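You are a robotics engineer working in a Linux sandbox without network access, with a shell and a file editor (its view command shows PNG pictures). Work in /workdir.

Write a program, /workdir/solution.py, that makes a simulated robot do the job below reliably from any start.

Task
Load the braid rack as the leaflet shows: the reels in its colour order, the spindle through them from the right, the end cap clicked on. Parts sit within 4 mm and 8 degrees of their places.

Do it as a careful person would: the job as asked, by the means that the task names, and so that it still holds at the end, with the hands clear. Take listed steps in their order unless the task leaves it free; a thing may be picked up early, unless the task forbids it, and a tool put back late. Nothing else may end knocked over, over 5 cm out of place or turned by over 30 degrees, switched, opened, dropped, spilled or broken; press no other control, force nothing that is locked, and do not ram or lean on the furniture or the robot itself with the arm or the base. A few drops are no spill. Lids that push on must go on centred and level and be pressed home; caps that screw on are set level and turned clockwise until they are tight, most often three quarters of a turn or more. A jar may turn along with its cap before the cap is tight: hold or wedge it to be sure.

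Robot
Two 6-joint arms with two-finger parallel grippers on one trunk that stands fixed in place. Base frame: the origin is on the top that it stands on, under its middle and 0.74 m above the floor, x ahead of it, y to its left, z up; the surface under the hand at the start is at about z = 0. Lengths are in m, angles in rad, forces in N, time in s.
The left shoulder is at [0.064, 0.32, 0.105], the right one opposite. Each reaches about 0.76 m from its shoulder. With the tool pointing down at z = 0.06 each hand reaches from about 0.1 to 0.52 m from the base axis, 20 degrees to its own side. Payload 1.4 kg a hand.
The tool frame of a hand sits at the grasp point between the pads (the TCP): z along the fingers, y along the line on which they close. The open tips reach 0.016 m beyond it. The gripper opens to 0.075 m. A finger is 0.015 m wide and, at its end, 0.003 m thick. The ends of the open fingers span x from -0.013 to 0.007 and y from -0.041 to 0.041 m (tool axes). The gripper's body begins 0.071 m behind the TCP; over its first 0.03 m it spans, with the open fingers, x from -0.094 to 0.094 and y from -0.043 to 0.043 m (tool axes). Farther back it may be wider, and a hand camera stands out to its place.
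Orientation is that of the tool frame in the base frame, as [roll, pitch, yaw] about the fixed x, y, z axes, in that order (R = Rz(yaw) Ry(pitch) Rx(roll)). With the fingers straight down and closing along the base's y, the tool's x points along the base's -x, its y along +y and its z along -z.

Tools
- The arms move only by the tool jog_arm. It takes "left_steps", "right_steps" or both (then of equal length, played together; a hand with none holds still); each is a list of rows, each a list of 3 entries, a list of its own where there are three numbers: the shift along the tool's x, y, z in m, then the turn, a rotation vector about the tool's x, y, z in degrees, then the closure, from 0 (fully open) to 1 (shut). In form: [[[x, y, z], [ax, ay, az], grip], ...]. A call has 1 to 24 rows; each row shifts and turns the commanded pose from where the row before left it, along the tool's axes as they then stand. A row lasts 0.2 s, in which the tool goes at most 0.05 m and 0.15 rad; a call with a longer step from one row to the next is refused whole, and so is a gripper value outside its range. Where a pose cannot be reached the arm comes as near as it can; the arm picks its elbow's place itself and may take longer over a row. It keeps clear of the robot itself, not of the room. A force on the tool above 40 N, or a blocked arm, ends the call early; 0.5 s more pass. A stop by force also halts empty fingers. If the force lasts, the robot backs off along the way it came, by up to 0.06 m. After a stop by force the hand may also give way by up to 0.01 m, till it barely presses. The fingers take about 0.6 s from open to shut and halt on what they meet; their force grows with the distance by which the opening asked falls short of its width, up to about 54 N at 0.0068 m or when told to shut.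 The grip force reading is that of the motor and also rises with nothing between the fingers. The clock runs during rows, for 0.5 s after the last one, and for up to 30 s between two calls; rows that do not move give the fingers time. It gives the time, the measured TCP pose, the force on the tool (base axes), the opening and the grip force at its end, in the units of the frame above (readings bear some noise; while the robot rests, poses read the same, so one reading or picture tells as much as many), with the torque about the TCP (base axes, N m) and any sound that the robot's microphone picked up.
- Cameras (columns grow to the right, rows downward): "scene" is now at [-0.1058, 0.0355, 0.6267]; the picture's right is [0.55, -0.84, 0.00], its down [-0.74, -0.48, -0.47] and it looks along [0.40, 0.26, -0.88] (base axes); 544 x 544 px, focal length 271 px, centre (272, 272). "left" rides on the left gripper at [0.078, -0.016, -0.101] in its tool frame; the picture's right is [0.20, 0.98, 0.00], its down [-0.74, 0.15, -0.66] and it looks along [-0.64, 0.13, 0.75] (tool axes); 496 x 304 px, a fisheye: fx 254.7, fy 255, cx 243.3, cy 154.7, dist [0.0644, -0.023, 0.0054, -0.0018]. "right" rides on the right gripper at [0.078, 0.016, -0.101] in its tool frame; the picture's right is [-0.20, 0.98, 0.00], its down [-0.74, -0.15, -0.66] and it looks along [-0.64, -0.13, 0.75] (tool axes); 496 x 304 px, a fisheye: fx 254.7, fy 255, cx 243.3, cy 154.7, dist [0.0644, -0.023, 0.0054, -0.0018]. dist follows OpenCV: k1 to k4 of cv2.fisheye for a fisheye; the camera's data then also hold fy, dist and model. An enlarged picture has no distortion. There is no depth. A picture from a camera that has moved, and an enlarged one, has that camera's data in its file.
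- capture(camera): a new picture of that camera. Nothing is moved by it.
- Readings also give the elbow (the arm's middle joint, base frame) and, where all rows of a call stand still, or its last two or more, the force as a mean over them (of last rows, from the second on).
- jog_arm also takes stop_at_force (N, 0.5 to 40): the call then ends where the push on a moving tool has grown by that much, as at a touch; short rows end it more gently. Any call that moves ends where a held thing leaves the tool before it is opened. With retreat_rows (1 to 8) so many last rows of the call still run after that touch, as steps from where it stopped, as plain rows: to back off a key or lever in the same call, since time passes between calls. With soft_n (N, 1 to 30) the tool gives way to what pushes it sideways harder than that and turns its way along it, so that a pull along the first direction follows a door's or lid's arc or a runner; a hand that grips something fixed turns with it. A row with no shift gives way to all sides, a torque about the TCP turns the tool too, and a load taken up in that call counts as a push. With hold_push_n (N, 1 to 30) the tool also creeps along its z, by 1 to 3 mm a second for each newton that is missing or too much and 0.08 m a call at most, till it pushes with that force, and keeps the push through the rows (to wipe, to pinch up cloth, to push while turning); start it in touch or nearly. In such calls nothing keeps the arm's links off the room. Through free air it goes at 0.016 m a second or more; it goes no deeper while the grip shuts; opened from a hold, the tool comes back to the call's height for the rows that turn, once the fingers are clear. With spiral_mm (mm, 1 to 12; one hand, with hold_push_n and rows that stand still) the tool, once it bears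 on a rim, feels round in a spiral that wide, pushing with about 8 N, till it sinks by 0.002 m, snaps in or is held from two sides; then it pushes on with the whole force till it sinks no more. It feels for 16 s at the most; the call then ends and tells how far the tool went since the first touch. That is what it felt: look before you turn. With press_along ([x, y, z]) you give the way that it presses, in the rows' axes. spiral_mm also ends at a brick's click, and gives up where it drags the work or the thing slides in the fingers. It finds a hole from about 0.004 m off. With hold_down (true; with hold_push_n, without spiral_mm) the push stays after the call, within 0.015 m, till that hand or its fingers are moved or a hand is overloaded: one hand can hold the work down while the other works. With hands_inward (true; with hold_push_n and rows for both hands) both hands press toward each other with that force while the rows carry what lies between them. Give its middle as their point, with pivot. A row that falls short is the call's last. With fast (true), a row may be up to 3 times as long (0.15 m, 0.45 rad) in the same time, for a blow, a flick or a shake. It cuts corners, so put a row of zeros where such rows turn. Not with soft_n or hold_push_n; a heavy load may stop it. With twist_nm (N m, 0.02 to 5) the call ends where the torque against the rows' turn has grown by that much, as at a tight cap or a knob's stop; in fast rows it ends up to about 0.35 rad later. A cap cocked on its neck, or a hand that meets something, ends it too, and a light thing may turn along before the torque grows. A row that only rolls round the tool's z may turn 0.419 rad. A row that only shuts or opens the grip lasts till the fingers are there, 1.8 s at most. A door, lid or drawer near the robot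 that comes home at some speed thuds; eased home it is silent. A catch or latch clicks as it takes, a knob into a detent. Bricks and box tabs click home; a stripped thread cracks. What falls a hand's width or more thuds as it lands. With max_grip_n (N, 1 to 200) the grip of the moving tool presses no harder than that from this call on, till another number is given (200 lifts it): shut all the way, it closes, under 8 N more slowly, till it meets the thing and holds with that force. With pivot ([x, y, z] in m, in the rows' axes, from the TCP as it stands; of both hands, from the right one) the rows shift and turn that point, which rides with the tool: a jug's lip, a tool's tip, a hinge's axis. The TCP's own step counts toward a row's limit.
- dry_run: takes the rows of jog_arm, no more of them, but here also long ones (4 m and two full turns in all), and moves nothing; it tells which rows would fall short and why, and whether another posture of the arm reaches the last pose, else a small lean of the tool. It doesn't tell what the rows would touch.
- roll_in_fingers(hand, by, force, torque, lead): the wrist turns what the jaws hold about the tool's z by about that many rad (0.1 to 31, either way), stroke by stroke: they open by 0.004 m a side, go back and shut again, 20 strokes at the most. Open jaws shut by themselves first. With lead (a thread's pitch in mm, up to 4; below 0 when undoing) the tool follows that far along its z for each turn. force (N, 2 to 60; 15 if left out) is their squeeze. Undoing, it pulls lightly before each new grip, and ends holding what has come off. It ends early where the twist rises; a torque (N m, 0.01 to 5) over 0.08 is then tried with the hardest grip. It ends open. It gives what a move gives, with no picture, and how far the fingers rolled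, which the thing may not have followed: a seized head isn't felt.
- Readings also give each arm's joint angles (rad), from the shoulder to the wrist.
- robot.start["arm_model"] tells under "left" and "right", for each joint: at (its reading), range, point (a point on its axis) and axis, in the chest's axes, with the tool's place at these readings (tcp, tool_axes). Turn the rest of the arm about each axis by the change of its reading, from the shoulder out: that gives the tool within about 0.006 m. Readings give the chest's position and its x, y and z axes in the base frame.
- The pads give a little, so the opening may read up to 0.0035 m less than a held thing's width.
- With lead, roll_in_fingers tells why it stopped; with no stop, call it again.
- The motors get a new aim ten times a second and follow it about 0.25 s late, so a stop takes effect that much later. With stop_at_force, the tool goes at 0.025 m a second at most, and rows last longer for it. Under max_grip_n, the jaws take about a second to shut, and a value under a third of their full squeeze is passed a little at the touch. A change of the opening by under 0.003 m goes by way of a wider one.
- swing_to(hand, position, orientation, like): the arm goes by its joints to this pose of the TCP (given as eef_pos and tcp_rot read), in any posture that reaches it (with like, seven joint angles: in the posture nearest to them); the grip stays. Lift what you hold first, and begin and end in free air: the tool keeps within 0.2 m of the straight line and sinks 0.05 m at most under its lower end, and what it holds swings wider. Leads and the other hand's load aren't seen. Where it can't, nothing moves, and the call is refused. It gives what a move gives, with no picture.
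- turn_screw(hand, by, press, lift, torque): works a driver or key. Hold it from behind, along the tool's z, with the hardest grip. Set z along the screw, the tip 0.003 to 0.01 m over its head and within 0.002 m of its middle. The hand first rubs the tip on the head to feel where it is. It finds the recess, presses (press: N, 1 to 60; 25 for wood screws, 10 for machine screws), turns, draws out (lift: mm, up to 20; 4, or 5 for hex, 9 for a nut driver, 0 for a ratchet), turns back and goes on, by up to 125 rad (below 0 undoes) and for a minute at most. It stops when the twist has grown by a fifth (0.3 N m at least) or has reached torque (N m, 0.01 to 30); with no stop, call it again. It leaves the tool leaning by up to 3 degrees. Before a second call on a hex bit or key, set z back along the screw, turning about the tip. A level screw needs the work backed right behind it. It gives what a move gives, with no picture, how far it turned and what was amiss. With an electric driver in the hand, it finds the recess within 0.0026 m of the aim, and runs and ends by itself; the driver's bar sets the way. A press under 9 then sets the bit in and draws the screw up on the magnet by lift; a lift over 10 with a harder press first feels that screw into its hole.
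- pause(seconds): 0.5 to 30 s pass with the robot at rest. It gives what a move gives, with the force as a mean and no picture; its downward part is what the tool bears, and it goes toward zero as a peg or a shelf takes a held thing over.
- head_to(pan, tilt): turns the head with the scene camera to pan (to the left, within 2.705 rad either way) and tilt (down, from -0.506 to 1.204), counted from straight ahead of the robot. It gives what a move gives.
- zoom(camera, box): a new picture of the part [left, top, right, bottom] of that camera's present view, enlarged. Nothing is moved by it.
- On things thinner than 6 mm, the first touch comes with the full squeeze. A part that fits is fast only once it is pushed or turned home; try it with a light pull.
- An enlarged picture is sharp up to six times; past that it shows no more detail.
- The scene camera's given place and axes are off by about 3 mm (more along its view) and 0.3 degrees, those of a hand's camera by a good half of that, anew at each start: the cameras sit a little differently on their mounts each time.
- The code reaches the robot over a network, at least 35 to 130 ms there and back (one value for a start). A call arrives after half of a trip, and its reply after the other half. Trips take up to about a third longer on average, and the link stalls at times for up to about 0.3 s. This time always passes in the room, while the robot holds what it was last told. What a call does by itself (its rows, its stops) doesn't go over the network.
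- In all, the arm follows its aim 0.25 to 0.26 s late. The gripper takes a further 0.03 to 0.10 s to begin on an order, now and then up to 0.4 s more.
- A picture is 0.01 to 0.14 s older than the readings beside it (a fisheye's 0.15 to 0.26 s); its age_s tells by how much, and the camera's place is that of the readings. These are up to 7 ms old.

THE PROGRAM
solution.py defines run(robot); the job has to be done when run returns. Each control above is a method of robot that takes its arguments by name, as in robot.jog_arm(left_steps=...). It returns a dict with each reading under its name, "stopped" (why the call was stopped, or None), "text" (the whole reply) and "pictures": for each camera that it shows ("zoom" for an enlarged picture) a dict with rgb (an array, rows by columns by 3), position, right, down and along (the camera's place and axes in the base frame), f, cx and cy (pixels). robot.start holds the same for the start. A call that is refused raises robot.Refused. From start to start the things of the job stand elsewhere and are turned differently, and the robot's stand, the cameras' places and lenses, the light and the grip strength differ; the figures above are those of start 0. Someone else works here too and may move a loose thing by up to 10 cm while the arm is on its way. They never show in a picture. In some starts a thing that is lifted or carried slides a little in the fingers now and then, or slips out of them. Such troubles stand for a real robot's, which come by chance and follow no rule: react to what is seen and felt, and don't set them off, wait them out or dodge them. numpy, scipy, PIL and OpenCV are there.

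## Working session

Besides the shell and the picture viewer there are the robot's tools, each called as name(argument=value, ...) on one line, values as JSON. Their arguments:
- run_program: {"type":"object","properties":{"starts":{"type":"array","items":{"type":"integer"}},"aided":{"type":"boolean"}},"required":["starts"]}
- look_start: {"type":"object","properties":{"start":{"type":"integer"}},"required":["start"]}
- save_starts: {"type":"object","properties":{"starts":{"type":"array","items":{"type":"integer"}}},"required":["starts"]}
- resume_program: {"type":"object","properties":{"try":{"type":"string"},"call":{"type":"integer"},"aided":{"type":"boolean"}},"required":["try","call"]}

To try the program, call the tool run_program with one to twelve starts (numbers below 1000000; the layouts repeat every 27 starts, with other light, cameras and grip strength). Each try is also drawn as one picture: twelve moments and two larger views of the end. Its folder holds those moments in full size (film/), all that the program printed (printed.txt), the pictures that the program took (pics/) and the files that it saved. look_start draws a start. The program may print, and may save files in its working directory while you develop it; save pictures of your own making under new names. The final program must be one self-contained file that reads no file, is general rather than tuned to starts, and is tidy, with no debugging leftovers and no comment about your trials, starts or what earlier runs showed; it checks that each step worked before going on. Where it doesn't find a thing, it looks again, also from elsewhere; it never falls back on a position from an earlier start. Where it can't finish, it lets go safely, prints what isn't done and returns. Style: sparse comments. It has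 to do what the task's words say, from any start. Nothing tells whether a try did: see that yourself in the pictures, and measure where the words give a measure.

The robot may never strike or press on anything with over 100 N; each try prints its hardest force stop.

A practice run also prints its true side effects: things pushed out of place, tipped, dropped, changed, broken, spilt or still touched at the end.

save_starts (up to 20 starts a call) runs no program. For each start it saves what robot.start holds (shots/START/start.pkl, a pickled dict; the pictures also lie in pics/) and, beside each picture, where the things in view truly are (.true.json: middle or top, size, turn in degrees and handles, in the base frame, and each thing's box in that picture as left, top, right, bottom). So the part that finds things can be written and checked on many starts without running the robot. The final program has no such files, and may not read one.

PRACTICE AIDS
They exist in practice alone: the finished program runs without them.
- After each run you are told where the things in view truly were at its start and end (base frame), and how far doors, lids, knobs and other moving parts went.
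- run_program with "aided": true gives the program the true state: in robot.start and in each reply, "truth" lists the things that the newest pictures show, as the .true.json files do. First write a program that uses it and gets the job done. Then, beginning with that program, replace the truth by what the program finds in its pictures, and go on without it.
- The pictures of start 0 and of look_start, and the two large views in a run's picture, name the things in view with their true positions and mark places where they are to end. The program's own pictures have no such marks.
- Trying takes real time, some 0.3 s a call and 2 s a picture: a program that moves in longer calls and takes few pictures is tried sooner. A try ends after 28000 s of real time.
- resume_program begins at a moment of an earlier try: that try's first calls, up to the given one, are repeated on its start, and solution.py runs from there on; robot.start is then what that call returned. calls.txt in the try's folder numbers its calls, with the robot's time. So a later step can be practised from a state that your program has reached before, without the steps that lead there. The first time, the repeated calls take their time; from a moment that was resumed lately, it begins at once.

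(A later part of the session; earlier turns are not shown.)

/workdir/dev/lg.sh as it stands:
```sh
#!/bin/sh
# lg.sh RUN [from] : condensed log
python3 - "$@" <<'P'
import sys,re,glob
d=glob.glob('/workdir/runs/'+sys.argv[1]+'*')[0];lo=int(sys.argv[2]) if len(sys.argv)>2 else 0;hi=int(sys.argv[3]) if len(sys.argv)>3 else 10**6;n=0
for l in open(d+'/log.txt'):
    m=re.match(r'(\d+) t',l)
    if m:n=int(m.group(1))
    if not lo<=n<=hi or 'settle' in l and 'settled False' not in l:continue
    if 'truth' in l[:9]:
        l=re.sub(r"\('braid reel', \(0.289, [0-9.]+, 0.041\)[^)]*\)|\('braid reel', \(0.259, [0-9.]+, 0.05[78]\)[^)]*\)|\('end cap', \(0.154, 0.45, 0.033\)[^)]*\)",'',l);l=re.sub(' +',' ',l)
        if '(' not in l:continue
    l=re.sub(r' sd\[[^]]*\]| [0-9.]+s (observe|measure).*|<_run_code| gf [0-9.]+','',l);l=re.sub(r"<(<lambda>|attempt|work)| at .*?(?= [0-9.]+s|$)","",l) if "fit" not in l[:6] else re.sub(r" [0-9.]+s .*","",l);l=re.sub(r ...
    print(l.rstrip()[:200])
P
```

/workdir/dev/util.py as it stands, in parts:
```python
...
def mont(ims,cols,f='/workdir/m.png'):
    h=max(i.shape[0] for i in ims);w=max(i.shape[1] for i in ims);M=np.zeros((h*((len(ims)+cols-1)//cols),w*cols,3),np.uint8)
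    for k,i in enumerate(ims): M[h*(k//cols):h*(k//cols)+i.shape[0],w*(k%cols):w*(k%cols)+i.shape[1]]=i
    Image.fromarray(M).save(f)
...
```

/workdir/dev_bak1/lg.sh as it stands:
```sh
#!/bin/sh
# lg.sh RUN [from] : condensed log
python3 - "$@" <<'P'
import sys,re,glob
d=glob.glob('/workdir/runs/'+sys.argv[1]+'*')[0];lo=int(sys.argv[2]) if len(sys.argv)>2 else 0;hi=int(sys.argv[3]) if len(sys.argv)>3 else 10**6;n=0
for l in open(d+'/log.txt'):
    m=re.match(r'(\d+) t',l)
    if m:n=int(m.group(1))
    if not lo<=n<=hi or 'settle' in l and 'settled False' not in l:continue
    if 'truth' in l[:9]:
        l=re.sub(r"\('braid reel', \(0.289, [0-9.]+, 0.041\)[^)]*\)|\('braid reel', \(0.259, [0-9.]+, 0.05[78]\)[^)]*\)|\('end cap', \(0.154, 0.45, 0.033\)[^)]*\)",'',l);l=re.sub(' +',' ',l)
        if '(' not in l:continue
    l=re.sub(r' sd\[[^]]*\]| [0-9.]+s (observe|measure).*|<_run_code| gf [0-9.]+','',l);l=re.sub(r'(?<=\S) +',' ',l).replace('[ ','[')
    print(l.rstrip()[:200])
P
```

```bash
cd /workdir; sed -n 1,12p runs/022_start102/log.txt | cut -c1-260; echo; dev/lg.sh 022_start107 47 82 | grep -v "fit.*rack"| cut -c1-230
```

```text
  fit001 rack call2 share 0.82 sup 506 chi 3 d[ 6.5 -2.2 -2.5 -0.1 -0.2 -2.4] sd[0.3 0.2 0.5 0.1 0.1 0.1] at [260.5 244.    7.5] ax[-0.4 -0.1] 1.9s measure<seek<find_rack
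  fit002 rack call2 share 0.82 sup 508 chi 0 d[-0.1 -0.1  0.2 -0.1 -0.  -0. ] sd[0.3 0.3 0.5 0.1 0.1 0.1] at [260.5 243.9   7.6] ax[-0.4 -0.2] 1.3s measure<seek<find_rack
  !! 4 None ['right hand out of reach, approached as far as the arm can: row 16 (row 16: joint 4 at its end (1 is at the shoulder); short by 0.01 m and 0.017 rad)']
4 t9.9 r travel<calibrate<work tcp[370.4 110.9 133.7] lag[0. 0. 0.][0. 0. 0.] F[-0.1  1.  -1.4] gap 75.0 gf 0.1  STOPPED
  fit003 rack call5 share 0.74 sup 349 chi 3 d[-0.2 24.3  9.8  2.2 -0.7 -0.7] sd[0.1 0.3 0.2 0.1 0.1 0.1] at [260.4 268.2  17.3] ax[-1.1  2. ] 2.9s observe<see_rack<calibrate<work
6 t15.8 r travel<calibrate<work tcp[246.8  40.7 114.5] lag[11.1 17.   1.5][ 3.6 -2.4  0.2] F[1.1 3.2 0.7] gap 75.0 gf 0.0  
  fit004 rack call7 share 0.74 sup 323 chi 5 d[-4.4  4.4  6.1  1.3 -0.7  0.4] sd[0.1 0.3 0.1 0.1 0.1 0. ] at [256.  248.3  13.7] ax[0.  1.1] 0.8s observe<see_rack<calibrate<work
  fit005 other call8 share 0.85 sup 70 chi 0 d[ 0.8  0.4  0.   0.   0.  -0. ] sd[0.2 0.1 0.4 0.2 0.2 0.2] at [250.1  38.4 112.5] ax[88.8  2.9] 0.3s observe<see_mount<calibrate<work
9 t19.2 r travel<park<work tcp[ 248.1 -146.4  140.9] lag[ 8.6 10.9 -7. ][ 2.  -2.3 -0.3] F[0.9 0.1 0.6] gap 75.0 gf 0.1  
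11 t26.2 l travel<calibrate<work tcp[261.2 210.6 133.1] lag[-0.8  1.5 -1.3][0.2 0.3 0.9] F[ 0.4 -1.   0.8] gap 74.9 gf 0.1  
  fit006 rack call12 share 0.77 sup 405 chi 3 d[ 3.9  6.3  7.9  1.5 -2.2 -3.6] sd[0.1 0.1 0.2 0.1 0.2 0.1] at [264.4 250.2  15.6] ax[-3.9  1.4] 3.5s observe<see_rack<calibrate<work
13 t31.6 l travel<calibrate<work tcp[260.  265.8 130.6] lag[ 0.2  2.3 -0.4][ 0.6  0.3 -0.1] F[-0.5  0.4 -1.2] gap 74.9 gf 0.1  

47 t119.0 l set_grip<pick<load_reel tcp[288.3 463.3 48. ] lag[1.2 1.8 0.4][0.3 -0.2 0.1] F[-2.8 0.6 1.6] gap 52.7 {'max_grip_n': 30}
48 t121.2 l move<pick<load_reel tcp[289.5 466. 124.9] lag[-0. -2.3 -0.5][-0.2 0.3 -0.5] F[-0.6 -0.1 -0.7] gap 52.4
49 t123.5 l travel<load_reel tcp[263.4 297.7 122.7] lag[-4.5 -0.1 -0.6][-0.4 0.4 0.8] F[0.2 -0.7 0.8] gap 52.4
  fit046 reel call50 share 0.83 sup 68 chi 11 d[0.2 -0.3 -11. -18.2 -0. 0.6] at [264. 307.1 106.2] ax[-0.6 -17.6]
51 t128.4 l move<bring<load_reel tcp[272.1 280.8 116.4] lag[0.1 2.1 2. ][0.9 -0.3 0.2] F[-2.1 0.5 -1.1] gap 52.4
  !! 52 None ['left hand out of reach, approached as far as the arm can: row 1 (row 1: joint 4, 6
  !! 53 None ['left hand out of reach, approached as far as the arm can: row 1 (row 1: joint 4, 6
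  !! 54 None ['left hand out of reach, approached as far as the arm can: row 1 (row 1: joint 4, 6
  !! 55 None ['left hand out of reach, approached as far as the arm can: row 1 (row 1: joint 4, 6
  !! 56 None ['left hand out of reach, approached as far as the arm can: row 1 (row 1: joint 4, 6
   settled False [-10.9 3.4 5. ] [-2.3 -2.4 -3.5]
  fit048 reel call57 share 0.87 sup 64 chi 0 d[-0. 0.2 -0.1 -0.4 0. 0.1] at [269.9 303.6 106.3] ax[-4.6 -2.6]
58 t135.6 l move<bring<load_reel tcp[246.5 294.1 92.6] lag[4.5 -0.3 -1.8][0.1 0.2 -0.3] F[0.7 0.8 0.4] gap 52.4
  !! 59 None ['left hand out of reach, approached as far as the arm can: row 1 (row 1: joint 6
  !! 60 None ['left hand out of reach, approached as far as the arm can: row 1 (row 1: joint 6
  !! 61 None ['left hand out of reach, approached as far as the arm can: row 1 (row 1: joint 6
  !! 62 None ['left hand out of reach, approached as far as the arm can: row 1 (row 1: joint 6
  !! 63 None ['left hand out of reach, approached as far as the arm can: row 1 (row 1: joint 6
   settled False [7.5 -4.8 -0.7] [0.6 -0.8 -5.8]
  fit050 reel call64 share 0.87 sup 61 chi 0 d[-0. 0.2 -0.1 -0.3 0. 0. ] at [251.6 311.7 78.1] ax[-4.1 -1.1]
65 t142.4 l move<bring<load_reel tcp[262.2 294.4 87.6] lag[-7. 1.5 1.6][0.2 2.3 -0.4] F[-1.5 -2.5 -0.6] gap 52.4
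  !! 67 None ['left hand out of reach, approached as far as the arm can: row 1 (row 1: joint 4, 6
   settled False [-3.3 -2.2 0.8] [-0.7 -0.8 -1.6]
  fit052 reel call71 share 0.90 sup 63 chi 0 d[-0. 0.2 -0.1 -0.2 0. 0.1] at [262.4 313.2 75.6] ax[-2. -1.]
72 t149.8 l move<bring<load_reel tcp[260.4 298. 74.1] lag[-4.6 -1.5 -2.4][3. 0. 0.5] F[3.4 -11.9 18.2] gap 52.7
  !! 75 None ['left hand out of reach, approached as far as the arm can: row 1 (row 1: joint 6
  !! 76 None ['left hand out of reach, approached as far as the arm can: row 1 (row 1: joint 6
  !! 77 None ['left hand out of reach, approached as far as the arm can: row 1 (row 1: joint 6
   settled False [3.5 -0.4 0.7] [0.3 -1.6 -4.1]
  fit054 reel call78 share 0.86 sup 47 chi 0 d[-0. 0.4 -0. -0.1 0. -0.1] at [255.6 311.7 57.7] ax[-3.1 -1.8]
79 t157.1 l set_grip<load_reel tcp[257.9 295.5 74.6] lag[-0.6 0.2 -0.3][0.2 0.1 -0.2] F[-1. -3.5 19.9] gap 67.5
80 t158.7 l move<load_reel tcp[297.9 287.1 128. ] lag[-4.3 -7. 0.1][-4. 1.9 1.1] F[-0.5 1.2 -0.1] gap 67.5
  fit057 reel call81 share 0.82 sup 95 chi 1 d[0.7 -1. 1.2 -0.3 0. 0.6] at [259.8 309.8 57.7] ax[0.1 -0.2]
##### checkpoint yellow call 81
82 t165.3 l travel<pick<load_reel tcp[293.1 640.4 152.2] lag[-4.8 -8.2 -28.1][-4.4 1.8 -0. ] F[-1.6 -2.6 -0.3] gap 75.1
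  fit058 reel call83 share 0.82 sup 105 chi 0 d[3. 3.8 -0.5 0.5 -0. 0. ] at [291.5 641.6 45.6] ax[-0.1 1.5]
  fit059 reel call83 share 0.80 sup 103 chi 0 d[-0. 0.1 -0.2 -0.1 -0. -0. ] at [291.5 641.7 45.5] ax[-0.1 1.4]
```

```bash
cd /workdir; f(){ dev/lg.sh $1 $2 $3 | grep -v "fit.*rack"| cut -c1-175; echo; }; f 022_start102 50 64; f 022_start103 124 140;  f 022_start106 45 68; grep -h "^4[78] \|^12[678] " runs/022_start{106,107}/log.txt | cut -c1-200 | head
```

```text
53 t125.8 l set_grip<pick<load_reel tcp[288.4 458.1 44.8] lag[1.6 -1.2 -0.2][-0.3 -0.1 -0.2] F[0.9 0.4 0.8] gap 52.7 {'max_grip_n': 30}
54 t127.6 l move<pick<load_reel tcp[291.2 459.2 118.5] lag[-2.7 -0.3 1.3][0. 0.5 0.2] F[1.1 1.3 -0.6] gap 44.0
  !! 55 stopped in row 2 (left hand): the held thing left the tool; the commanded pose is now the measured one ['stopped in row 2 (left hand): the held thing left the tool; th
55 t128.4 l travel<load_reel tcp[288.3 458. 118.9] lag[0. 0. 0.][0. 0. 0.] F[0.3 -0.6 -0.1] gap 19.4 STOPPED
  fit048 reel call56 share 0.38 sup 26 chi 2 d[0.9 0.5 3.1 -7.4 0. 0.1] at [289.4 468.6 115. ] ax[-0.4 -7.4]
TROUBLE the red is not in the hand
57 t132.0 l set_grip<release tcp[289.4 458.6 118.8] lag[-1.3 -1.4 -0.1][-0.1 0.2 0.1] F[-0.6 -0.4 -0.3] gap 44.9
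58 t133.1 l move<release tcp[293.6 461.1 127.7] lag[-3.7 -1.7 0. ][-0.4 0.6 0.1] F[-1.5 -0.5 -1.2] gap 44.9
  fit049 reel call60 share 0.83 sup 125 chi 3 d[13.4 -1.5 2.1 1.6 1.6 97.5] at [290.5 468.6 38.7] ax[7.5 2. ]
  fit050 reel call60 share 0.83 sup 125 chi 0 d[-0.2 -0.2 0.3 0.1 -0. 0. ] at [290.3 468.4 39. ] ax[7.5 2.1]
61 t140.1 l travel<pick<load_reel tcp[296.4 458.1 114.9] lag[-4.5 -0.1 0.8][0.2 0.7 1.2] F[-0.8 0. -0.1] gap 75.0
  fit051 reel call62 share 0.80 sup 103 chi 0 d[-1.6 1.1 -1.9 -0.1 0. 0.1] at [288.6 469.3 37.2] ax[7.6 2. ]
  fit052 reel call62 share 0.75 sup 97 chi 0 d[0. -0.1 0.1 0.3 0. -0.1] at [288.6 469.3 37.3] ax[7.4 2.2]
63 t143.4 l move<pick<load_reel tcp[290.5 457. 68.4] lag[-1.5 2.6 0.7][0.4 0. 1.1] F[0.4 1. 0.1] gap 75.0

124 t229.3 l move<pick<load_reel tcp[282.4 580.8 58.2] lag[1.5 2.7 -1.7][0.3 -0.6 0.5] F[-0.7 0.5 1.9] gap 75.0
126 t232.1 l set_grip<pick<load_reel tcp[283.6 582.4 55.7] lag[1.7 2.7 -0.4][0.1 -0.7 0.4] F[-1.5 -1.9 -0.9] gap 52.8 {'max_grip_n': 30}
127 t233.7 l move<pick<load_reel tcp[284.9 585.1 130.1] lag[-1.5 -0.3 1.3][-0.2 -0.1 0.4] F[-0.7 -0.7 -2.2] gap 52.8
  !! 128 stopped in row 14 (left hand): the held thing left the tool; the commanded pose is now the measured one ['stopped in row 14 (left hand): the held thing left the tool;
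128 t237.3 l travel<load_reel tcp[260.1 211.6 130.5] lag[0. 0. 0.][0. 0. 0.] F[-1. 0.4 -0.5] gap 22.7 STOPPED
  fit085 reel call129 share 0.35 sup 35 chi 9 d[4.1 -4.8 -7.2 -4.2 -0. -0.6] at [264.3 214.3 115.4] ax[-2. -5.3]
TROUBLE the blue is not in the hand
130 t240.9 l set_grip<release tcp[261.6 210.6 130.9] lag[-1.9 1.3 -0.4][0.1 0.1 0.6] F[0.2 -1.2 0.4] gap 49.1
131 t241.9 l move<release tcp[265.3 208.7 137.8] lag[-2.9 1.6 -0.3][0.1 0.4 0.5] F[-0.5 -0.1 -1.3] gap 49.1
  fit086 reel call133 share 0.33 sup 22 chi 0 d[-2.2 0.9 2.2 -0.1 -0. 3.8] at [312.9 316.2 48.8] ax[-86.2 -0.1]
  fit087 reel call133 share 0.33 sup 22 chi 0 d[0. -0.1 0. -0. 0. -0.1] at [312.9 316.2 48.8] ax[-86.4 -0.1]
  fit088 reel call134 share 0.00 sup 0 chi 0 d[0. 0. 0. 0. 0. 0.] at [496. 276. 46.6] ax[-90. 0.]
  fit089 reel call134 share 0.21 sup 0 chi 0 d[0.1 0. -0. -0. -0. -0. ] at [496. 275.9 46.6] ax[-90. -0.]
  fit090 reel call136 share 0.85 sup 46 chi 3 d[-11. -12.2 1.9 -0.3 -0.3 87.7] at [327.8 309. 48.5] ax[-2.3 -0.3]
  fit091 reel call136 share 0.85 sup 44 chi 0 d[0.1 0.3 -0.3 0.2 0. -0.1] at [327.9 309.3 48.2] ax[-2.4 -0.1]
137 t254.2 l travel<pick<load_reel tcp[328.6 297.4 128.8] lag[-1.9 4.5 -2. ][0.6 -0. 0.2] F[0. -0.2 -0.6] gap 74.8
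  fit092 reel call138 share 0.89 sup 128 chi 1 d[2.7 4.4 -2.4 -0. 0. -1.3] at [330.8 313.5 45.9] ax[-3.7 -0.1]
  fit093 reel call138 share 0.85 sup 123 chi 0 d[0. 0.1 -0.1 0. 0. 0.1] at [330.8 313.6 45.8] ax[-3.7 -0.1]
139 t257.9 l move<pick<load_reel tcp[333.4 303.1 81.9] lag[-3. 3.8 -2.6][0.4 0.2 0.3] F[-1. -0.4 1. ] gap 74.8

45 t110.4 l move<pick<load_reel tcp[290.2 464.2 47.7] lag[0.2 2.3 -0.2][0.5 -0.4 0.3] F[-0.3 0.1 1.3] gap 75.1
48 t114.1 l set_grip<pick<load_reel tcp[291.3 467.7 47.2] lag[0.1 1.4 0.5][0.4 -0.3 0. ] F[0.6 0.8 0.2] gap 52.6 {'max_grip_n': 30}
  !! 49 stopped in row 5 (left hand): the held thing left the tool; the commanded pose is now the measured one ['stopped in row 5 (left hand): the held thing left the tool; th
49 t116.4 l move<pick<load_reel tcp[292.2 467.6 121.8] lag[0. 0. 0.][0. 0. 0.] F[-0.1 0.6 -0.3] gap 17.1 STOPPED
50 t118.7 l travel<load_reel tcp[264.4 299.3 122.9] lag[-2. 0.2 0.1][0.9 -0.2 0.6] F[1.1 -1. 0.2] gap 0.1
  fit046 reel call51 share 0.37 sup 26 chi 7 d[5. -2.8 1.3 -0.1 -0. 0.3] at [269. 304.7 117.2] ax[-0.5 -1. ]
TROUBLE the red is not in the hand
52 t122.0 l set_grip<release tcp[263.9 299.5 122.6] lag[-1.5 -0.1 0.3][0.5 -0.1 0.2] F[1.8 0.2 0.5] gap 26.1
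53 t123.0 l move<release tcp[265.4 299.2 130.6] lag[-1.5 0. 0.3][0. 0.4 -0.2] F[-0.1 1.1 -1.4] gap 26.1
  fit047 reel call55 share 0.74 sup 111 chi 4 d[20.5 0.3 0.1 0.1 0.1 90.4] at [292.3 479.5 39.9] ax[0.4 0.1]
  fit048 reel call55 share 0.74 sup 111 chi 0 d[-0.2 -0.2 0.3 0. -0. 0. ] at [292.1 479.4 40.2] ax[0.4 0.1]
56 t130.8 l travel<pick<load_reel tcp[293.3 469.8 116.6] lag[-1.5 -0.2 0.2][-0.2 -0.3 -0.7] F[-1.9 -0.5 -0.5] gap 74.6
  fit049 reel call57 share 0.82 sup 107 chi 0 d[0.2 0.7 0.6 -0.3 -0. -0.2] at [292.3 480.1 40.8] ax[0.2 -0.2]
  fit050 reel call57 share 0.76 sup 100 chi 0 d[-0. -0.1 0.2 0.1 0. 0. ] at [292.3 480. 41. ] ax[0.2 -0.1]
58 t134.6 l move<pick<load_reel tcp[292.3 470.2 73. ] lag[-0.4 1.2 -0.1][0. -0.3 -0.7] F[0.6 -0.2 0.7] gap 74.6
  fit051 reel call60 share 0.77 sup 81 chi 1 d[-1.7 1.2 -0.1 0.1 0. 0.7] at [290.6 481.2 40.8] ax[0.9 0. ]
61 t137.6 l move<pick<load_reel tcp[289.2 471.4 48.2] lag[1.5 0.5 -0.6][-0. -0.6 0.3] F[0.9 -0.5 -0.2] gap 74.6
63 t140.3 l set_grip<pick<load_reel tcp[290.6 472.6 47. ] lag[1. -0. 0.2][-0.2 -0.7 0.4] F[-2.3 0.3 -0.1] gap 52.9 {'max_grip_n': 30}
  !! 64 stopped in row 5 (left hand): the held thing left the tool; the commanded pose is now the measured one ['stopped in row 5 (left hand): the held thing left the tool; th
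64 t142.7 l move<pick<load_reel tcp[294.1 474.1 121.8] lag[0. 0. 0.][0. 0. 0.] F[-0.3 0. -0.3] gap 17.6 STOPPED
65 t144.9 l travel<load_reel tcp[262.9 296.8 120.8] lag[-1.5 1.3 1.2][0.5 -0.1 0.6] F[1.7 -0.9 -0.3] gap 0.0
  fit052 reel call66 share 0.29 sup 21 chi 4 d[3.6 -1.7 0.6 3.8 -0. -0.1] at [266.7 303.6 115.1] ax[-0.9 2.9]
TROUBLE the red is not in the hand
67 t148.3 l set_grip<release tcp[261.9 296.7 120.9] lag[-0.6 1.4 1. ][0.4 -0. 0.2] F[0.7 -0.5 0.1] gap 25.8
68 t149.3 l move<release tcp[263.5 296.6 129.2] lag[-1.4 -0.2 1.7][0.1 0.2 -0.1] F[-1.1 0. -1. ] gap 25.8
  fit053 reel call70 share 0.67 sup 100 chi 4 d[14.3 -1.3 1.4 -1.4 -1.4 80.7] at [290.7 489.7 41.3] ax[-9.3 -1.9]
  fit054 reel call70 share 0.69 sup 102 chi 0 d[-0.1 -0.4 0.2 -0.5 0. -0.3] at [290.5 489.4 41.5] ax[-9.6 -2.3]

47 t112.3 l settle<settle<pick<load_reel tcp[291.4 466.2  46.7] lag[-0.8  2.5  0.9][ 0.4 -0.1  0.2] F[1.3 0.7 0.4] gap 75.1 gf 0.1  
48 t114.1 l set_grip<pick<load_reel<<lambda> tcp[291.3 467.7  47.2] lag[0.1 1.4 0.5][ 0.4 -0.3  0. ] F[0.6 0.8 0.2] gap 52.6 gf 29.2 {'max_grip_n': 30} 
126 t242.7 l settle<settle<pick<load_reel tcp[292.2 412.3  73. ] lag[3.3 0.  0.8][-0.  -0.4 -0.5] F[-1.7  0.1 -0.7] gap 74.9 gf 0.1  
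127 t243.6 l settle<settle<pick<load_reel tcp[293.9 412.3  74.4] lag[ 2.5 -0.4  0.7][-0.1 -0.2 -0.5] F[-0.5  0.7  0.3] gap 74.9 gf 0.2  
47 t119.0 l set_grip<pick<load_reel<<lambda> tcp[288.3 463.3  48. ] lag[1.2 1.8 0.4][ 0.3 -0.2  0.1] F[-2.8  0.6  1.6] gap 52.7 gf 26.0 {'max_grip_n': 30} 
48 t121.2 l move<pick<load_reel<<lambda> tcp[289.5 466.  124.9] lag[-0.  -2.3 -0.5][-0.2  0.3 -0.5] F[-0.6 -0.1 -0.7] gap 52.4 gf 31.5  
126 t223.6 l set_grip<load_reel<<lambda><attempt tcp[259.6 283.   67.6] lag[ -6.8 -11.5   1.1][-3.6  2.4  0.9] F[-0.8  0.6 -0.6] gap 67.9 gf 0.1  
127 t225.2 l move<load_reel<<lambda><attempt tcp[265.8 289.  130.6] lag[-6.1 -5.4  1.6][-3.8  2.2  1.1] F[-0.1  1.6 -1.4] gap 67.9 gf 0.1  
```

```bash
cd /workdir; dev/lg.sh 022_start108 260 345 | cut -c1-165
```

```text
260 t427.3 r slide<thread_spindle tcp[264.9 77.9 63.3] lag[0.8 2.1 0.8][-0.2 -0.3 -0.4] F[-1. -2.1 -2.2] gap 22.8
261 t428.5 r slide<thread_spindle tcp[265.3 88.9 63.6] lag[0.2 1.2 0.5][-0.1 -0.2 -0.4] F[-0.7 -2. -0.6] gap 22.8
262 t429.7 r slide<thread_spindle tcp[264.8 99. 63.1] lag[0.3 1.2 1. ][-0.2 -0.4 -0.5] F[-0.6 -2. -1.1] gap 22.8
  fit169 spindle call263 share 0.62 sup 34 chi 0 d[-0.4 -0.2 -0.1 -0.1 -0. 0.2] at [264.6 204.6 58.8] ax[0.3 -0. ]
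  fit170 rack call263 share 0.71 sup 72 chi 0 d[0.3 0.5 0.2 0. -0. 0. ] at [264.6 252.5 12.6] ax[0.1 -0.1]
264 t432.0 r slide<thread_spindle tcp[264.5 109.5 63.4] lag[0.3 0.3 0.6][-0.3 -0.4 -0.7] F[-0.6 -2.3 -1.4] gap 22.8
265 t433.0 r slide<thread_spindle tcp[264. 112.3 63.4] lag[0.8 1.5 0.6][-0.1 -0.3 -0.7] F[-1.4 -1.9 -1.5] gap 22.8
266 t434.0 r slide<thread_spindle tcp[264. 117.3 63.4] lag[0.8 0.6 0.6][-0.1 -0.3 -0.7] F[-0.8 -3.3 -0.8] gap 22.8
267 t435.0 r slide<thread_spindle tcp[264.5 120.7 63.6] lag[0.2 1.2 0.3][-0.1 -0.2 -0.7] F[-1.1 -2.6 -0.8] gap 22.8
268 t436.2 r slide<thread_spindle tcp[264.2 127.6 63.4] lag[0.5 1.3 0.4][-0.1 -0.1 -0.4] F[-1. -2. -1.4] gap 22.8
269 t437.4 r slide<thread_spindle tcp[264. 134.8 63.9] lag[0.7 1.2 -0.2][-0.2 -0.1 -0.4] F[-0.5 -2.1 -1.6] gap 22.8
  fit171 spindle call270 share 0.61 sup 28 chi 0 d[-0.2 -0.2 -0.1 -0.1 -0. 0.1] at [264.1 240.2 59.4] ax[0.2 -0.2]
  fit172 rack call270 share 0.66 sup 111 chi 1 d[0.6 -1. 1.1 -0.1 -0. -0.1] at [264.8 251. 13.4] ax[-0.1 -0.2]
271 t439.8 r slide<thread_spindle tcp[263.6 140.7 62.2] lag[0.8 3.1 0.4][0.2 -0.4 -0.6] F[-1.4 -5. -1.4] gap 22.8
  fit173 spindle call272 share 0.54 sup 25 chi 0 d[-0. 0. -0.3 -0.2 -0. 0. ] at [263.3 246.2 56.8] ax[0.3 -0.7]
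  fit174 spindle call272 share 0.54 sup 25 chi 0 d[-0.1 0.1 -0.7 -0.3 0. 0.1] at [263.2 246.3 56.4] ax[0.4 -0.8]
  fit175 rack call272 share 0.65 sup 113 chi 0 d[-0.2 0.2 0.2 0. 0. 0. ] at [264.1 252.2 12.6] ax[0.1 -0.1]
##### checkpoint cap call 272
273 t444.6 l travel<pick<fit_cap tcp[157.1 452.7 114.6] lag[-1. -2.1 0.9][-0.4 -0.5 -0.7] F[0.4 1.2 0.2] gap 74.9
  fit176 cap call274 share 0.75 sup 83 chi 0 d[1.6 2.3 -1.3 0.2 -0. -0.3] at [157.3 451. 31.7] ax[1.2 0.4]
  fit177 cap call274 share 0.71 sup 79 chi 0 d[0.1 -0.3 1. -0.1 0. -0.1] at [157.5 450.8 32.7] ax[1. 0.3]
275 t447.6 l move<pick<fit_cap tcp[156.1 450.9 71.8] lag[1. 0.3 -1.1][0.2 -0.5 -0.4] F[-0.1 -0.3 1. ] gap 74.9
  fit178 cap call278 share 0.70 sup 77 chi 0 d[-0.3 -0.4 0.7 -0.2 0. -0.2] at [157.2 450.4 33.4] ax[0.9 0.1]
279 t451.5 l move<pick<fit_cap tcp[156.3 449.7 47.9] lag[1.1 1.6 -1.8][0.2 -0.1 0.2] F[-1.3 0.8 0.7] gap 74.9
281 t453.9 l set_grip<pick<fit_cap tcp[157.1 451.2 45.2] lag[0.8 1.5 -0.5][0.4 -0.1 0.2] F[-1. -1.3 -0.3] gap 22.6 {'max_grip_n': 200}
282 t455.4 l move<pick<fit_cap tcp[158.2 453.4 119.3] lag[-0.8 -1.2 1.6][0. 0.1 -0.1] F[0.3 0. -1.1] gap 22.6
283 t457.3 l travel<fit_cap tcp[259.9 385.3 109.4] lag[2.9 -0.7 0.9][-0.4 -0.1 0.5] F[-0.8 0.3 0.3] gap 22.6
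  fit179 cap call284 share 0.75 sup 66 chi 0 d[-0.2 0.5 -0.3 0.1 0. -0.2] at [259.8 385. 97.2] ax[-0.9 0.3]
  fit180 rack call284 share 0.70 sup 59 chi 0 d[-0.6 0.1 -0.3 0.1 0.1 -0.1] at [263.7 252.1 12. ] ax[-0. -0.]
285 t461.6 l move<bring<approach<fit_cap tcp[263. 385.8 71.1] lag[1. -1.2 -0.7][-0.3 -0.2 0.7] F[-1.2 1.1 1.4] gap 22.6
  fit181 cap call287 share 0.72 sup 62 chi 0 d[-0.1 0.1 -0.2 0.1 0. -0. ] at [263.1 384.3 57.6] ax[0.2 -0.3]
  fit182 rack call287 share 0.70 sup 50 chi 0 d[-0.5 -0.1 0.6 -0.1 0.1 -0.1] at [263.8 251.9 12.9] ax[-0. -0.2]
288 t465.2 l slide<approach<fit_cap tcp[262.6 374.5 69.3] lag[2.6 -1. 0.4][0.1 -0.3 0.3] F[0.8 1.4 0.5] gap 22.6
  fit183 cap call289 share 0.72 sup 62 chi 0 d[-0. 0.1 -0.2 0. 0. 0. ] at [262.4 374.2 56.8] ax[0.3 -0.3]
  fit184 rack call289 share 0.81 sup 57 chi 0 d[-0. -0.3 0.1 0. 0. -0.1] at [264.3 251.7 12.4] ax[0. -0.1]
  fit185 rack call290 share 0.72 sup 243 chi 3 d[-0.6 1.2 -0.2 0.1 0.1 -0.5] at [263.7 253.2 12.1] ax[-0.4 -0. ]
  fit186 cap call290 share 0.67 sup 41 chi 2 d[0.5 -0.6 1. -0. -0. -0. ] at [262.8 373.9 57.6] ax[0.3 -0.4]
291 t469.6 l nudge<line_up<approach<fit_cap tcp[263.5 374.9 69.6] lag[2.7 -1.3 0.6][0.2 -0.4 0.2] F[-2. -0.7 0.3] gap 22.6
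  fit187 cap call292 share 0.71 sup 62 chi 0 d[-0.1 0.2 -0.5 0. 0. 0. ] at [263.4 374.5 57.5] ax[0.3 -0.3]
  fit188 rack call292 share 0.80 sup 60 chi 1 d[0.2 0.1 0.1 0.1 0. -0.1] at [264.5 252.2 12.5] ax[-0. -0.]
  fit189 rack call293 share 0.72 sup 243 chi 3 d[-0.6 1.2 -0.2 0.1 0.1 -0.5] at [263.7 253.2 12.1] ax[-0.4 -0. ]
  fit190 cap call293 share 0.69 sup 44 chi 1 d[0.3 -0.4 0.9 0.1 -0. 0. ] at [263.5 374. 58.1] ax[0.3 -0.4]
294 t473.7 l slide<fit_cap tcp[264.5 368.7 70.4] lag[1.9 -0.3 -0.3][-0.1 -0.2 0.5] F[1. 0.6 0.4] gap 22.6
295 t474.7 l slide<fit_cap tcp[265.5 365. 70.5] lag[1.3 -2.1 -0. ][-0.6 -0.1 0.5] F[0.7 1.7 -1. ] gap 22.6
296 t475.7 l slide<fit_cap tcp[265.9 361.8 69.7] lag[1.4 -4.5 1.1][-1. -0.1 0.8] F[0.9 3.4 -0.2] gap 22.6
297 t476.7 l slide<fit_cap tcp[265.4 358.3 69.3] lag[2. -6.1 1.6][-1.5 -0.2 0.7] F[1.3 1. -1.1] gap 22.6
298 t477.6 l slide<fit_cap tcp[265.3 359.2 69.2] lag[2. -4.3 1.6][-1.4 -0.4 0.4] F[-0.8 -1.3 -1.2] gap 22.6
299 both l [261.5 347.1 70.8] [178.7 -13.2 -91.8] F[-0.6 1.2 -3.6] r [255.8 140. 62.2] [-178.5 24.5 -90.9] F[0. -4.8 -0.3]
300 both l [261.6 345.7 71.1] [178.8 -13.6 -91.7] F[0.6 2.8 -3. ] r [255.3 140.6 62.6] [-178.6 24.6 -90.9] F[2.3 -4.6 2.7]
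301 both l [261.7 345.2 71. ] [178.8 -13.8 -91.7] F[-1. 5.6 -2.2] r [254.7 141. 62.8] [-178.6 24.7 -90.9] F[2.5 -7.3 3.3]
302 both l [261.7 344.6 71. ] [178.8 -13.8 -91.8] F[0.1 11.2 -1.9] r [254.8 142. 63.6] [-178.6 24.6 -90.8] F[-0.8 -15.6 -2.9]
303 both l [261.7 344.2 71.1] [178.9 -13.9 -91.8] F[1. 12.6 -1.2] r [254.7 142.2 63.9] [-178.6 24.7 -90.9] F[0.5 -12.7 -0.7]
304 both l [261.8 343.8 71.2] [178.9 -14. -91.8] F[1. 15.1 0.4] r [254.5 142.6 64. ] [-178.6 24.8 -90.9] F[0.6 -12.9 0. ]
305 both l [261.7 343.3 71. ] [179.1 -14. -91.9] F[-1.4 14.7 2. ] r [254.4 142.9 63.9] [-178.5 25. -90.8] F[-1.3 -17. -1.3]
306 both l [262.3 343.1 70.9] [178.9 -14.1 -92. ] F[-0.2 17.8 1. ] r [254.1 143.8 64.2] [-178.5 25. -90.8] F[-0.6 -21.5 -1.7]
307 both l [262.2 347. 69.3] [179. -13.2 -92. ] F[-1.4 1. -1.1] r [256.4 138.4 61.2] [-178.5 24.2 -91.1] F[0.2 -1.3 0.4]
308 t490.2 l slide<fit_cap tcp[266.3 358.5 69.5] lag[1.8 1.4 1.1][0.2 -0.4 -0.2] F[-1.2 -1.9 -0.6] gap 22.6
309 t491.2 l slide<fit_cap tcp[266.7 362.7 70.1] lag[1.6 2.5 0.4][0.4 -0.6 -0.3] F[-0.9 -2.4 -2.3] gap 22.6
310 t492.2 l slide<fit_cap tcp[266.7 368.3 70.2] lag[0.8 1.6 0.5][0.4 -0.2 -0.4] F[-0.7 -0.9 -0.4] gap 22.6
311 t493.1 l slide<fit_cap tcp[268.3 373.7 70.7] lag[-1. 1.3 -0. ][0.2 0.1 -0.5] F[-0.3 -0.4 0.3] gap 22.6
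312 t494.1 l slide<fit_cap tcp[269.9 378.7 70.8] lag[-2.3 1. -0.3][0.2 0.3 -0.5] F[-0.1 -2. 1.3] gap 22.6
313 t495.1 r slide<fit_cap tcp[262.5 140.1 61.4] lag[1.2 6.4 1.1][1.2 -0.5 -0.2] F[-1.7 -6.3 1.3] gap 22.8
314 t496.1 r slide<fit_cap tcp[262.6 139.9 61.3] lag[1.9 8.9 1.2][1.6 -0.8 -0.3] F[-0.9 -6.7 0.6] gap 22.8
315 t497.1 r slide<fit_cap tcp[262.3 140. 61.6] lag[2.2 11.7 0.9][2.1 -0.9 -0.4] F[-0.6 -8.9 1.4] gap 22.8
316 t498.1 r slide<fit_cap tcp[262.4 138.6 61.4] lag[1. 5.9 1.1][1.1 -0.4 -0.2] F[0.2 0.6 6.1] gap 22.8
317 t499.1 l move<bring<approach<fit_cap tcp[266.6 384. 69.8] lag[-2.5 1.1 -0.2][0.3 0.5 -0.8] F[-1.6 -0.3 -0.5] gap 22.6
  fit191 cap call319 share 0.72 sup 63 chi 0 d[-0.1 0.2 -0.6 0. 0. -0.1] at [264.9 384.9 57.3] ax[0. -0.1]
  fit192 rack call319 share 0.71 sup 50 chi 1 d[1.6 -0.4 0.6 -0.1 -0.1 0. ] at [265.9 251.6 13. ] ax[0.1 -0.2]
320 t502.3 l slide<approach<fit_cap tcp[262.2 377.4 69.3] lag[-1.6 -1.2 -0. ][0.2 0.2 0.3] F[1. 1. 0.] gap 22.6
321 t503.3 l slide<approach<fit_cap tcp[260.9 373.2 69.5] lag[0.1 -1.7 0. ][0.1 -0.1 0.5] F[0.2 1.5 0.3] gap 22.6
  fit193 cap call322 share 0.70 sup 61 chi 0 d[0. 0.2 -0.3 0. 0. -0. ] at [260.8 372.9 57.3] ax[-0.8 0. ]
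  fit194 rack call322 share 0.80 sup 60 chi 0 d[-0.4 -0.2 0.1 0. 0. -0.1] at [263.9 251.9 12.4] ax[-0.1 -0.1]
  fit195 cap call323 share 0.71 sup 61 chi 0 d[-0. 0.1 -0.2 0. 0. -0. ] at [260.9 373.1 57. ] ax[-0.7 0. ]
  fit196 rack call323 share 0.80 sup 64 chi 0 d[-0.1 0.1 0. 0.1 -0. -0. ] at [264.2 252.1 12.3] ax[0. -0.1]
  fit197 rack call324 share 0.69 sup 231 chi 6 d[-0.7 1.3 -0.3 0.2 0.1 -0.7] at [263.6 253.3 12.1] ax[-0.6 0. ]
  fit198 cap call324 share 0.69 sup 40 chi 1 d[0.4 -0.5 0.9 -0. -0. 0. ] at [261.2 372.6 57.9] ax[-0.7 -0. ]
325 t508.6 l nudge<line_up<approach<fit_cap tcp[262.7 372. 69.7] lag[1. -0.6 0.1][0. -0.2 0.2] F[-0.9 0.5 0. ] gap 22.6
326 t509.7 l nudge<line_up<approach<fit_cap tcp[264.7 371.5 70. ] lag[0.4 0. -0.2][-0.1 -0.1 0.4] F[-1.4 0.5 -0.9] gap 22.6
  fit199 cap call327 share 0.68 sup 60 chi 0 d[-0.2 0.2 -0.5 0.1 0. -0.1] at [264.5 371.2 58. ] ax[-1.2 0.3]
  fit200 rack call327 share 0.80 sup 62 chi 1 d[0.4 -0. -0.1 0.1 -0. -0.1] at [264.6 252. 12.3] ax[-0. -0.1]
  fit201 rack call328 share 0.69 sup 233 chi 6 d[-0.7 1.3 -0.2 0.1 0.1 -0.7] at [263.6 253.3 12.1] ax[-0.6 0. ]
  fit202 cap call328 share 0.62 sup 33 chi 1 d[0.3 -0.4 0.8 -0.1 -0. -0. ] at [264.4 370.9 58.8] ax[-1.2 0.2]
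329 t513.4 l slide<fit_cap tcp[265.3 367.4 70.1] lag[-0.4 -1.2 -0.2][-0.1 -0.3 0.4] F[1.4 1.8 0.8] gap 22.6
330 t514.4 l slide<fit_cap tcp[265. 361.9 70.2] lag[0.1 -0.8 -0.2][-0.2 -0.4 0.6] F[1. 2.5 0. ] gap 22.6
331 t515.4 l slide<fit_cap tcp[264.6 356.8 69.6] lag[0.2 -1.2 0.6][-0.3 -0.5 0.5] F[0.9 1.4 0.7] gap 22.6
332 both l [262. 346.3 70.6] [178.6 -13.2 -93. ] F[-0.6 3.4 -0.2] r [256.1 139.3 61.2] [-178.6 24.1 -91.1] F[-1.4 -4.3 1. ]
333 both l [261.6 345.2 70.5] [179. -13.1 -92.8] F[0.6 8.1 0.4] r [255. 140.3 61.5] [-178.6 24.3 -91. ] F[0.2 -6.2 2.9]
334 both l [261.9 344.9 70.6] [178.9 -13.3 -92.7] F[-1.5 7.4 -1.4] r [254.9 141.1 61.7] [-178.6 24.4 -90.9] F[-1.3 -11.9 -0.3]
335 both l [262.1 344.2 71. ] [178.9 -13.4 -92.8] F[-2. 10.2 -1. ] r [254.6 141.7 61.9] [-178.6 24.5 -90.9] F[-1. -15. -1.3]
336 both l [262.2 344.2 71.2] [178.9 -13.5 -92.6] F[-0.9 7.8 -3. ] r [254.2 142.1 63.2] [-178.5 24.7 -90.9] F[1.9 -12. 1.8]
337 both l [262.3 343.7 71.2] [179. -13.6 -92.6] F[-0.4 15.1 -0.4] r [254.3 142.8 63.3] [-178.6 24.7 -90.9] F[-1.6 -19.2 -2.2]
338 both l [262.6 343.5 71. ] [179.1 -13.6 -92.7] F[-1.4 17.5 0.5] r [254.2 143.4 64.2] [-178.6 24.7 -90.9] F[-2.6 -21. -2.6]
339 both l [262.6 343.3 71.1] [179. -13.7 -92.6] F[1.3 17.1 1.8] r [254. 143.7 64. ] [-178.7 24.8 -90.8] F[-1.1 -21.6 -2.4]
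340 both l [261.9 347.7 70.5] [178.8 -13. -92.3] F[0.2 -0.4 -2.1] r [256.3 138.3 60.6] [-178.5 24.1 -91.1] F[0.4 1. 4.2]
341 t528.0 l slide<fit_cap tcp[265. 358.4 69.7] lag[0.5 2.9 -0. ][0.8 -0.3 -0.4] F[-1.3 -3.9 -4.3] gap 22.6
342 t529.0 l slide<fit_cap tcp[264.9 362.8 69.8] lag[0.4 3.6 -0.2][0.9 -0.2 -0.5] F[-0.4 -5.3 -7.1] gap 22.6
343 t530.0 l slide<fit_cap tcp[266.6 368.9 71.6] lag[-0.9 2. -1.6][0.6 0.1 -0.5] F[-0.1 -1. -0.2] gap 22.6
344 t531.0 l slide<fit_cap tcp[266.9 374.5 71.9] lag[-1.4 1.4 -1.9][0.4 0.2 -0.4] F[-1.2 -1.1 -0.1] gap 22.6
345 t532.0 l slide<fit_cap tcp[265.9 377.5 71.2] lag[-0.5 1.8 -1.3][0.6 0.2 -0.4] F[-0.5 -1.4 -1. ] gap 22.6
```

```bash
cd /workdir; for d in runs/021* runs/022*; do echo == $d $(grep -c " both " $d/log.txt); grep -B3 -A1 "heard" $d/log.txt | grep both | sed 's/\[ */[/g; s/  */ /g' | tail -2 | cut -c1-150; done; grep "heard" runs/022_start107/log.txt | head -3| cut -c1-200; grep " both " runs/022_start107/log.txt | sed 's/\[ */[/g; s/  */ /g' | cut -c1-150 | head -30; grep " both " runs/022_start108/log.txt | sed 's/\[ */[/g; s/  */ /g' | awk '{a[NR]=$0} END{for(i=8;i<=NR;i+=9)print a[i]}'
```

```text
== runs/021_start15 8
276 both l [262.2 344.5 70.5] [176.4 -11.8 -89.6] F[-1.2 7.1 -0.3] r [257.5 143.4 67.1] [-179.5 29.1 -89.2] F[-0.6 -10.3 -1.4]
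277 both l [262.1 343.6 70.8] [176.4 -12. -89.8] F[-0.3 10.6 -1.1] r [257.4 144.2 67.6] [-179.4 29.3 -89.1] F[1.4 -7.2 0.3]
== runs/021_start21 8
290 both l [252.5 356.1 68.8] [-179.9 -8.4 -94. ] F[-0.2 9.8 -0.1] r [252.2 154.1 76.3] [-177.7 30.6 -89.3] F[-2.5 -11.1 -1. ]
291 both l [252.6 354.8 68.8] [-179.8 -8.6 -93.9] F[-0.1 12.3 0.8] r [251.9 155.4 77. ] [-177.6 30.6 -89.1] F[-1.3 -15.5 -3. ]
== runs/021_start4 0
== runs/022_start100 8
268 both l [263.5 360.2 79. ] [-175.8 -7.6 -94.6] F[-0.6 11.5 1. ] r [241.2 161.4 72.4] [-174.1 38.6 -91.4] F[1.2 -8.3 -0.4]
269 both l [264. 358.9 78.6] [-175.8 -7.6 -95.1] F[-2.3 10.6 -1.5] r [240.9 161.7 72.5] [-174.2 38.8 -91.7] F[2.3 -10.6 -1. ]
== runs/022_start101 0
== runs/022_start102 0
== runs/022_start103 8
316 both l [257.3 357.7 70.3] [-179.4 -8.1 -88.7] F[-1.1 10.2 -0.2] r [261.4 138.9 67.9] [-178.5 26.8 -88.7] F[-1.3 -12. -1.3]
317 both l [256.8 356.7 70.5] [-179.5 -8.3 -88.8] F[0. 13.7 -1.1] r [261. 139.8 68.4] [-178.4 27.1 -88.7] F[-0.6 -12.4 -0.9]
== runs/022_start104 7
278 both l [265.6 344.3 71.5] [177.9 -12.3 -87.2] F[-0.5 6.2 -0.2] r [253.6 146.8 70. ] [177.9 30.9 -92.6] F[0.6 -3.5 1. ]
279 both l [265.3 343.2 71. ] [178.1 -12.8 -87.4] F[0. 9.8 1.7] r [253.5 147.6 70.3] [178. 31.1 -92.5] F[0.8 -7.4 0.4]
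== runs/022_start105 8
278 both l [259.7 350.1 69.8] [178.3 -10.6 -90.2] F[0. 7.3 -1.1] r [253.9 152.6 70.3] [-176.7 31.2 -86.9] F[-2.5 -11.1 -1.7]
279 both l [259.6 348.8 69.7] [178.4 -10.7 -90.4] F[0.9 12.3 -0.9] r [253.3 153.5 70.9] [-176.6 31.3 -86.8] F[-0.4 -13. -1.9]
== runs/022_start106 8
332 both l [257.7 349.8 66.9] [177.3 -10.2 -90.5] F[0.1 8. -1.1] r [258.3 146.9 71.1] [-178.1 28.6 -89. ] F[1.2 -5.2 2.5]
333 both l [257.8 348.6 66.3] [177.1 -10.7 -90.6] F[-0.8 10.3 -1.4] r [257.9 147.7 71.6] [-178.1 28.7 -89.1] F[-1.5 -12.5 -1.2]
== runs/022_start107 8
389 both l [259.1 360.8 68.7] [178.2 -8. -88.6] F[-1.2 -3.9 -0.7] r [254.9 150.1 71. ] [-178.1 26.9 -90.2] F[2.7 3.5 5.6]
390 both l [257.8 361. 68. ] [178.2 -8. -88.3] F[0.7 0. 1.4] r [252.7 151. 71.1] [-178.3 26.7 -90.2] F[-0.9 -1.3 -0.3]
== runs/022_start108 45
== runs/022_start109 8
271 both l [253.9 356.7 67.1] [180. -7.9 -90.9] F[0.5 9.3 0.6] r [255.5 150.9 72.7] [-177.3 29.7 -90.1] F[-2.2 -11.8 -2.7]
272 both l [253.9 355.5 67.6] [-179.9 -8.3 -91. ] F[1.4 12.6 0.4] r [255.3 151.4 73.1] [-177.3 29.8 -90.1] F[-0.8 -12.3 -1.6]
== runs/022_start110 8
280 both l [256.1 359.3 68.5] [-178.7 -8.7 -90.1] F[0.1 11.3 -1.4] r [261. 139.3 64.2] [-179.7 28.3 -91.7] F[-0.1 -10.5 -0.6]
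281 both l [254.8 358.1 68.3] [-178.7 -9. -90.1] F[0. 10.4 0.3] r [260.4 139.6 64.9] [-179.6 28.3 -91.5] F[-1.2 -13.1 -1.9]
== runs/022_start4 0
  !! 386 None ['heard: snap', 'stops so far: 10, the hardest at 61 N']
  !! 390 None ['heard: pop', 'stops so far: 10, the hardest at 61 N']
383 both l [257.7 358.4 68.1] [178.1 -8.5 -88.4] F[0.4 4.1 0.4] r [253. 153.3 73.2] [-178.3 27.1 -89.8] F[-1.6 -5.3 -3.3]
384 both l [257.6 357.8 68.3] [178. -8.8 -88.3] F[-1. 5. -1.2] r [253.2 154.1 73.4] [-178.2 27.3 -89.8] F[-0.7 -8.7 -2.6]
385 both l [256.8 357.3 68.2] [178. -8.9 -88.3] F[1. 7.5 0.7] r [252.6 154.7 73.9] [-178.1 27.4 -89.7] F[-0.8 -11.8 -4. ]
386 both l [256.9 355.9 67.8] [177.9 -9.5 -88.5] F[-0.9 9.9 2. ] r [252.8 155.1 73.7] [-178. 27.5 -89.7] F[-0.5 -13.5 -2.3]
387 both l [258.1 358.4 68.7] [178.2 -8.7 -88.7] F[-1.2 -0.8 -1. ] r [253.5 152. 72.1] [-178.2 27. -90. ] F[1.2 0.6 3.1]
388 both l [258.9 360.3 68.6] [178.2 -8.1 -88.7] F[-0.9 -3. -1.5] r [254.8 150.6 71.4] [-178.2 26.9 -90.2] F[1.2 2.1 4.7]
389 both l [259.1 360.8 68.7] [178.2 -8. -88.6] F[-1.2 -3.9 -0.7] r [254.9 150.1 71. ] [-178.1 26.9 -90.2] F[2.7 3.5 5.6]
390 both l [257.8 361. 68. ] [178.2 -8. -88.3] F[0.7 0. 1.4] r [252.7 151. 71.1] [-178.3 26.7 -90.2] F[-0.9 -1.3 -0.3]
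306 both l [262.3 343.1 70.9] [178.9 -14.1 -92. ] F[-0.2 17.8 1. ] r [254.1 143.8 64.2] [-178.5 25. -90.8] F[-0.6 -21.5 -1.7]
339 both l [262.6 343.3 71.1] [179. -13.7 -92.6] F[1.3 17.1 1.8] r [254. 143.7 64. ] [-178.7 24.8 -90.8] F[-1.1 -21.6 -2.4]
373 both l [262.6 343.4 71.1] [179.6 -14. -92.5] F[-1. 15.3 0.9] r [254.1 143.8 64. ] [-178.7 25. -90.9] F[-0.2 -19. -0.9]
425 both l [264.3 344.7 70.2] [-180. -15. -93.4] F[0.1 17.9 1.3] r [254.4 144.8 64.3] [-178.7 24.9 -91. ] F[0.9 -15. 0.8]
455 both l [263.7 343.4 70.6] [-178.2 -12.2 -93.5] F[-0.7 16.9 1.8] r [254.4 144.5 63.6] [-178.7 25.1 -91. ] F[0.1 -17.9 -2.9]
```

```bash
cd /workdir; python3 - <<'P'
exec(open('dev/util.py').read())
d='runs/022_start108/'
ims= [cv2.resize(np.array(Image.open(glob.glob(d+f'fit{n:03d}_*.jpg')[0])),(640,640)) for n in (174,186,187,200,201)]
d='runs/022_start109/'
fs=sorted(glob.glob(d+'fit*_cap.jpg'))
ims.append(cv2.resize(np.array(Image.open(fs[-1])),(640,640)))
mont(ims,3)
P
```

```text
(no output)
```

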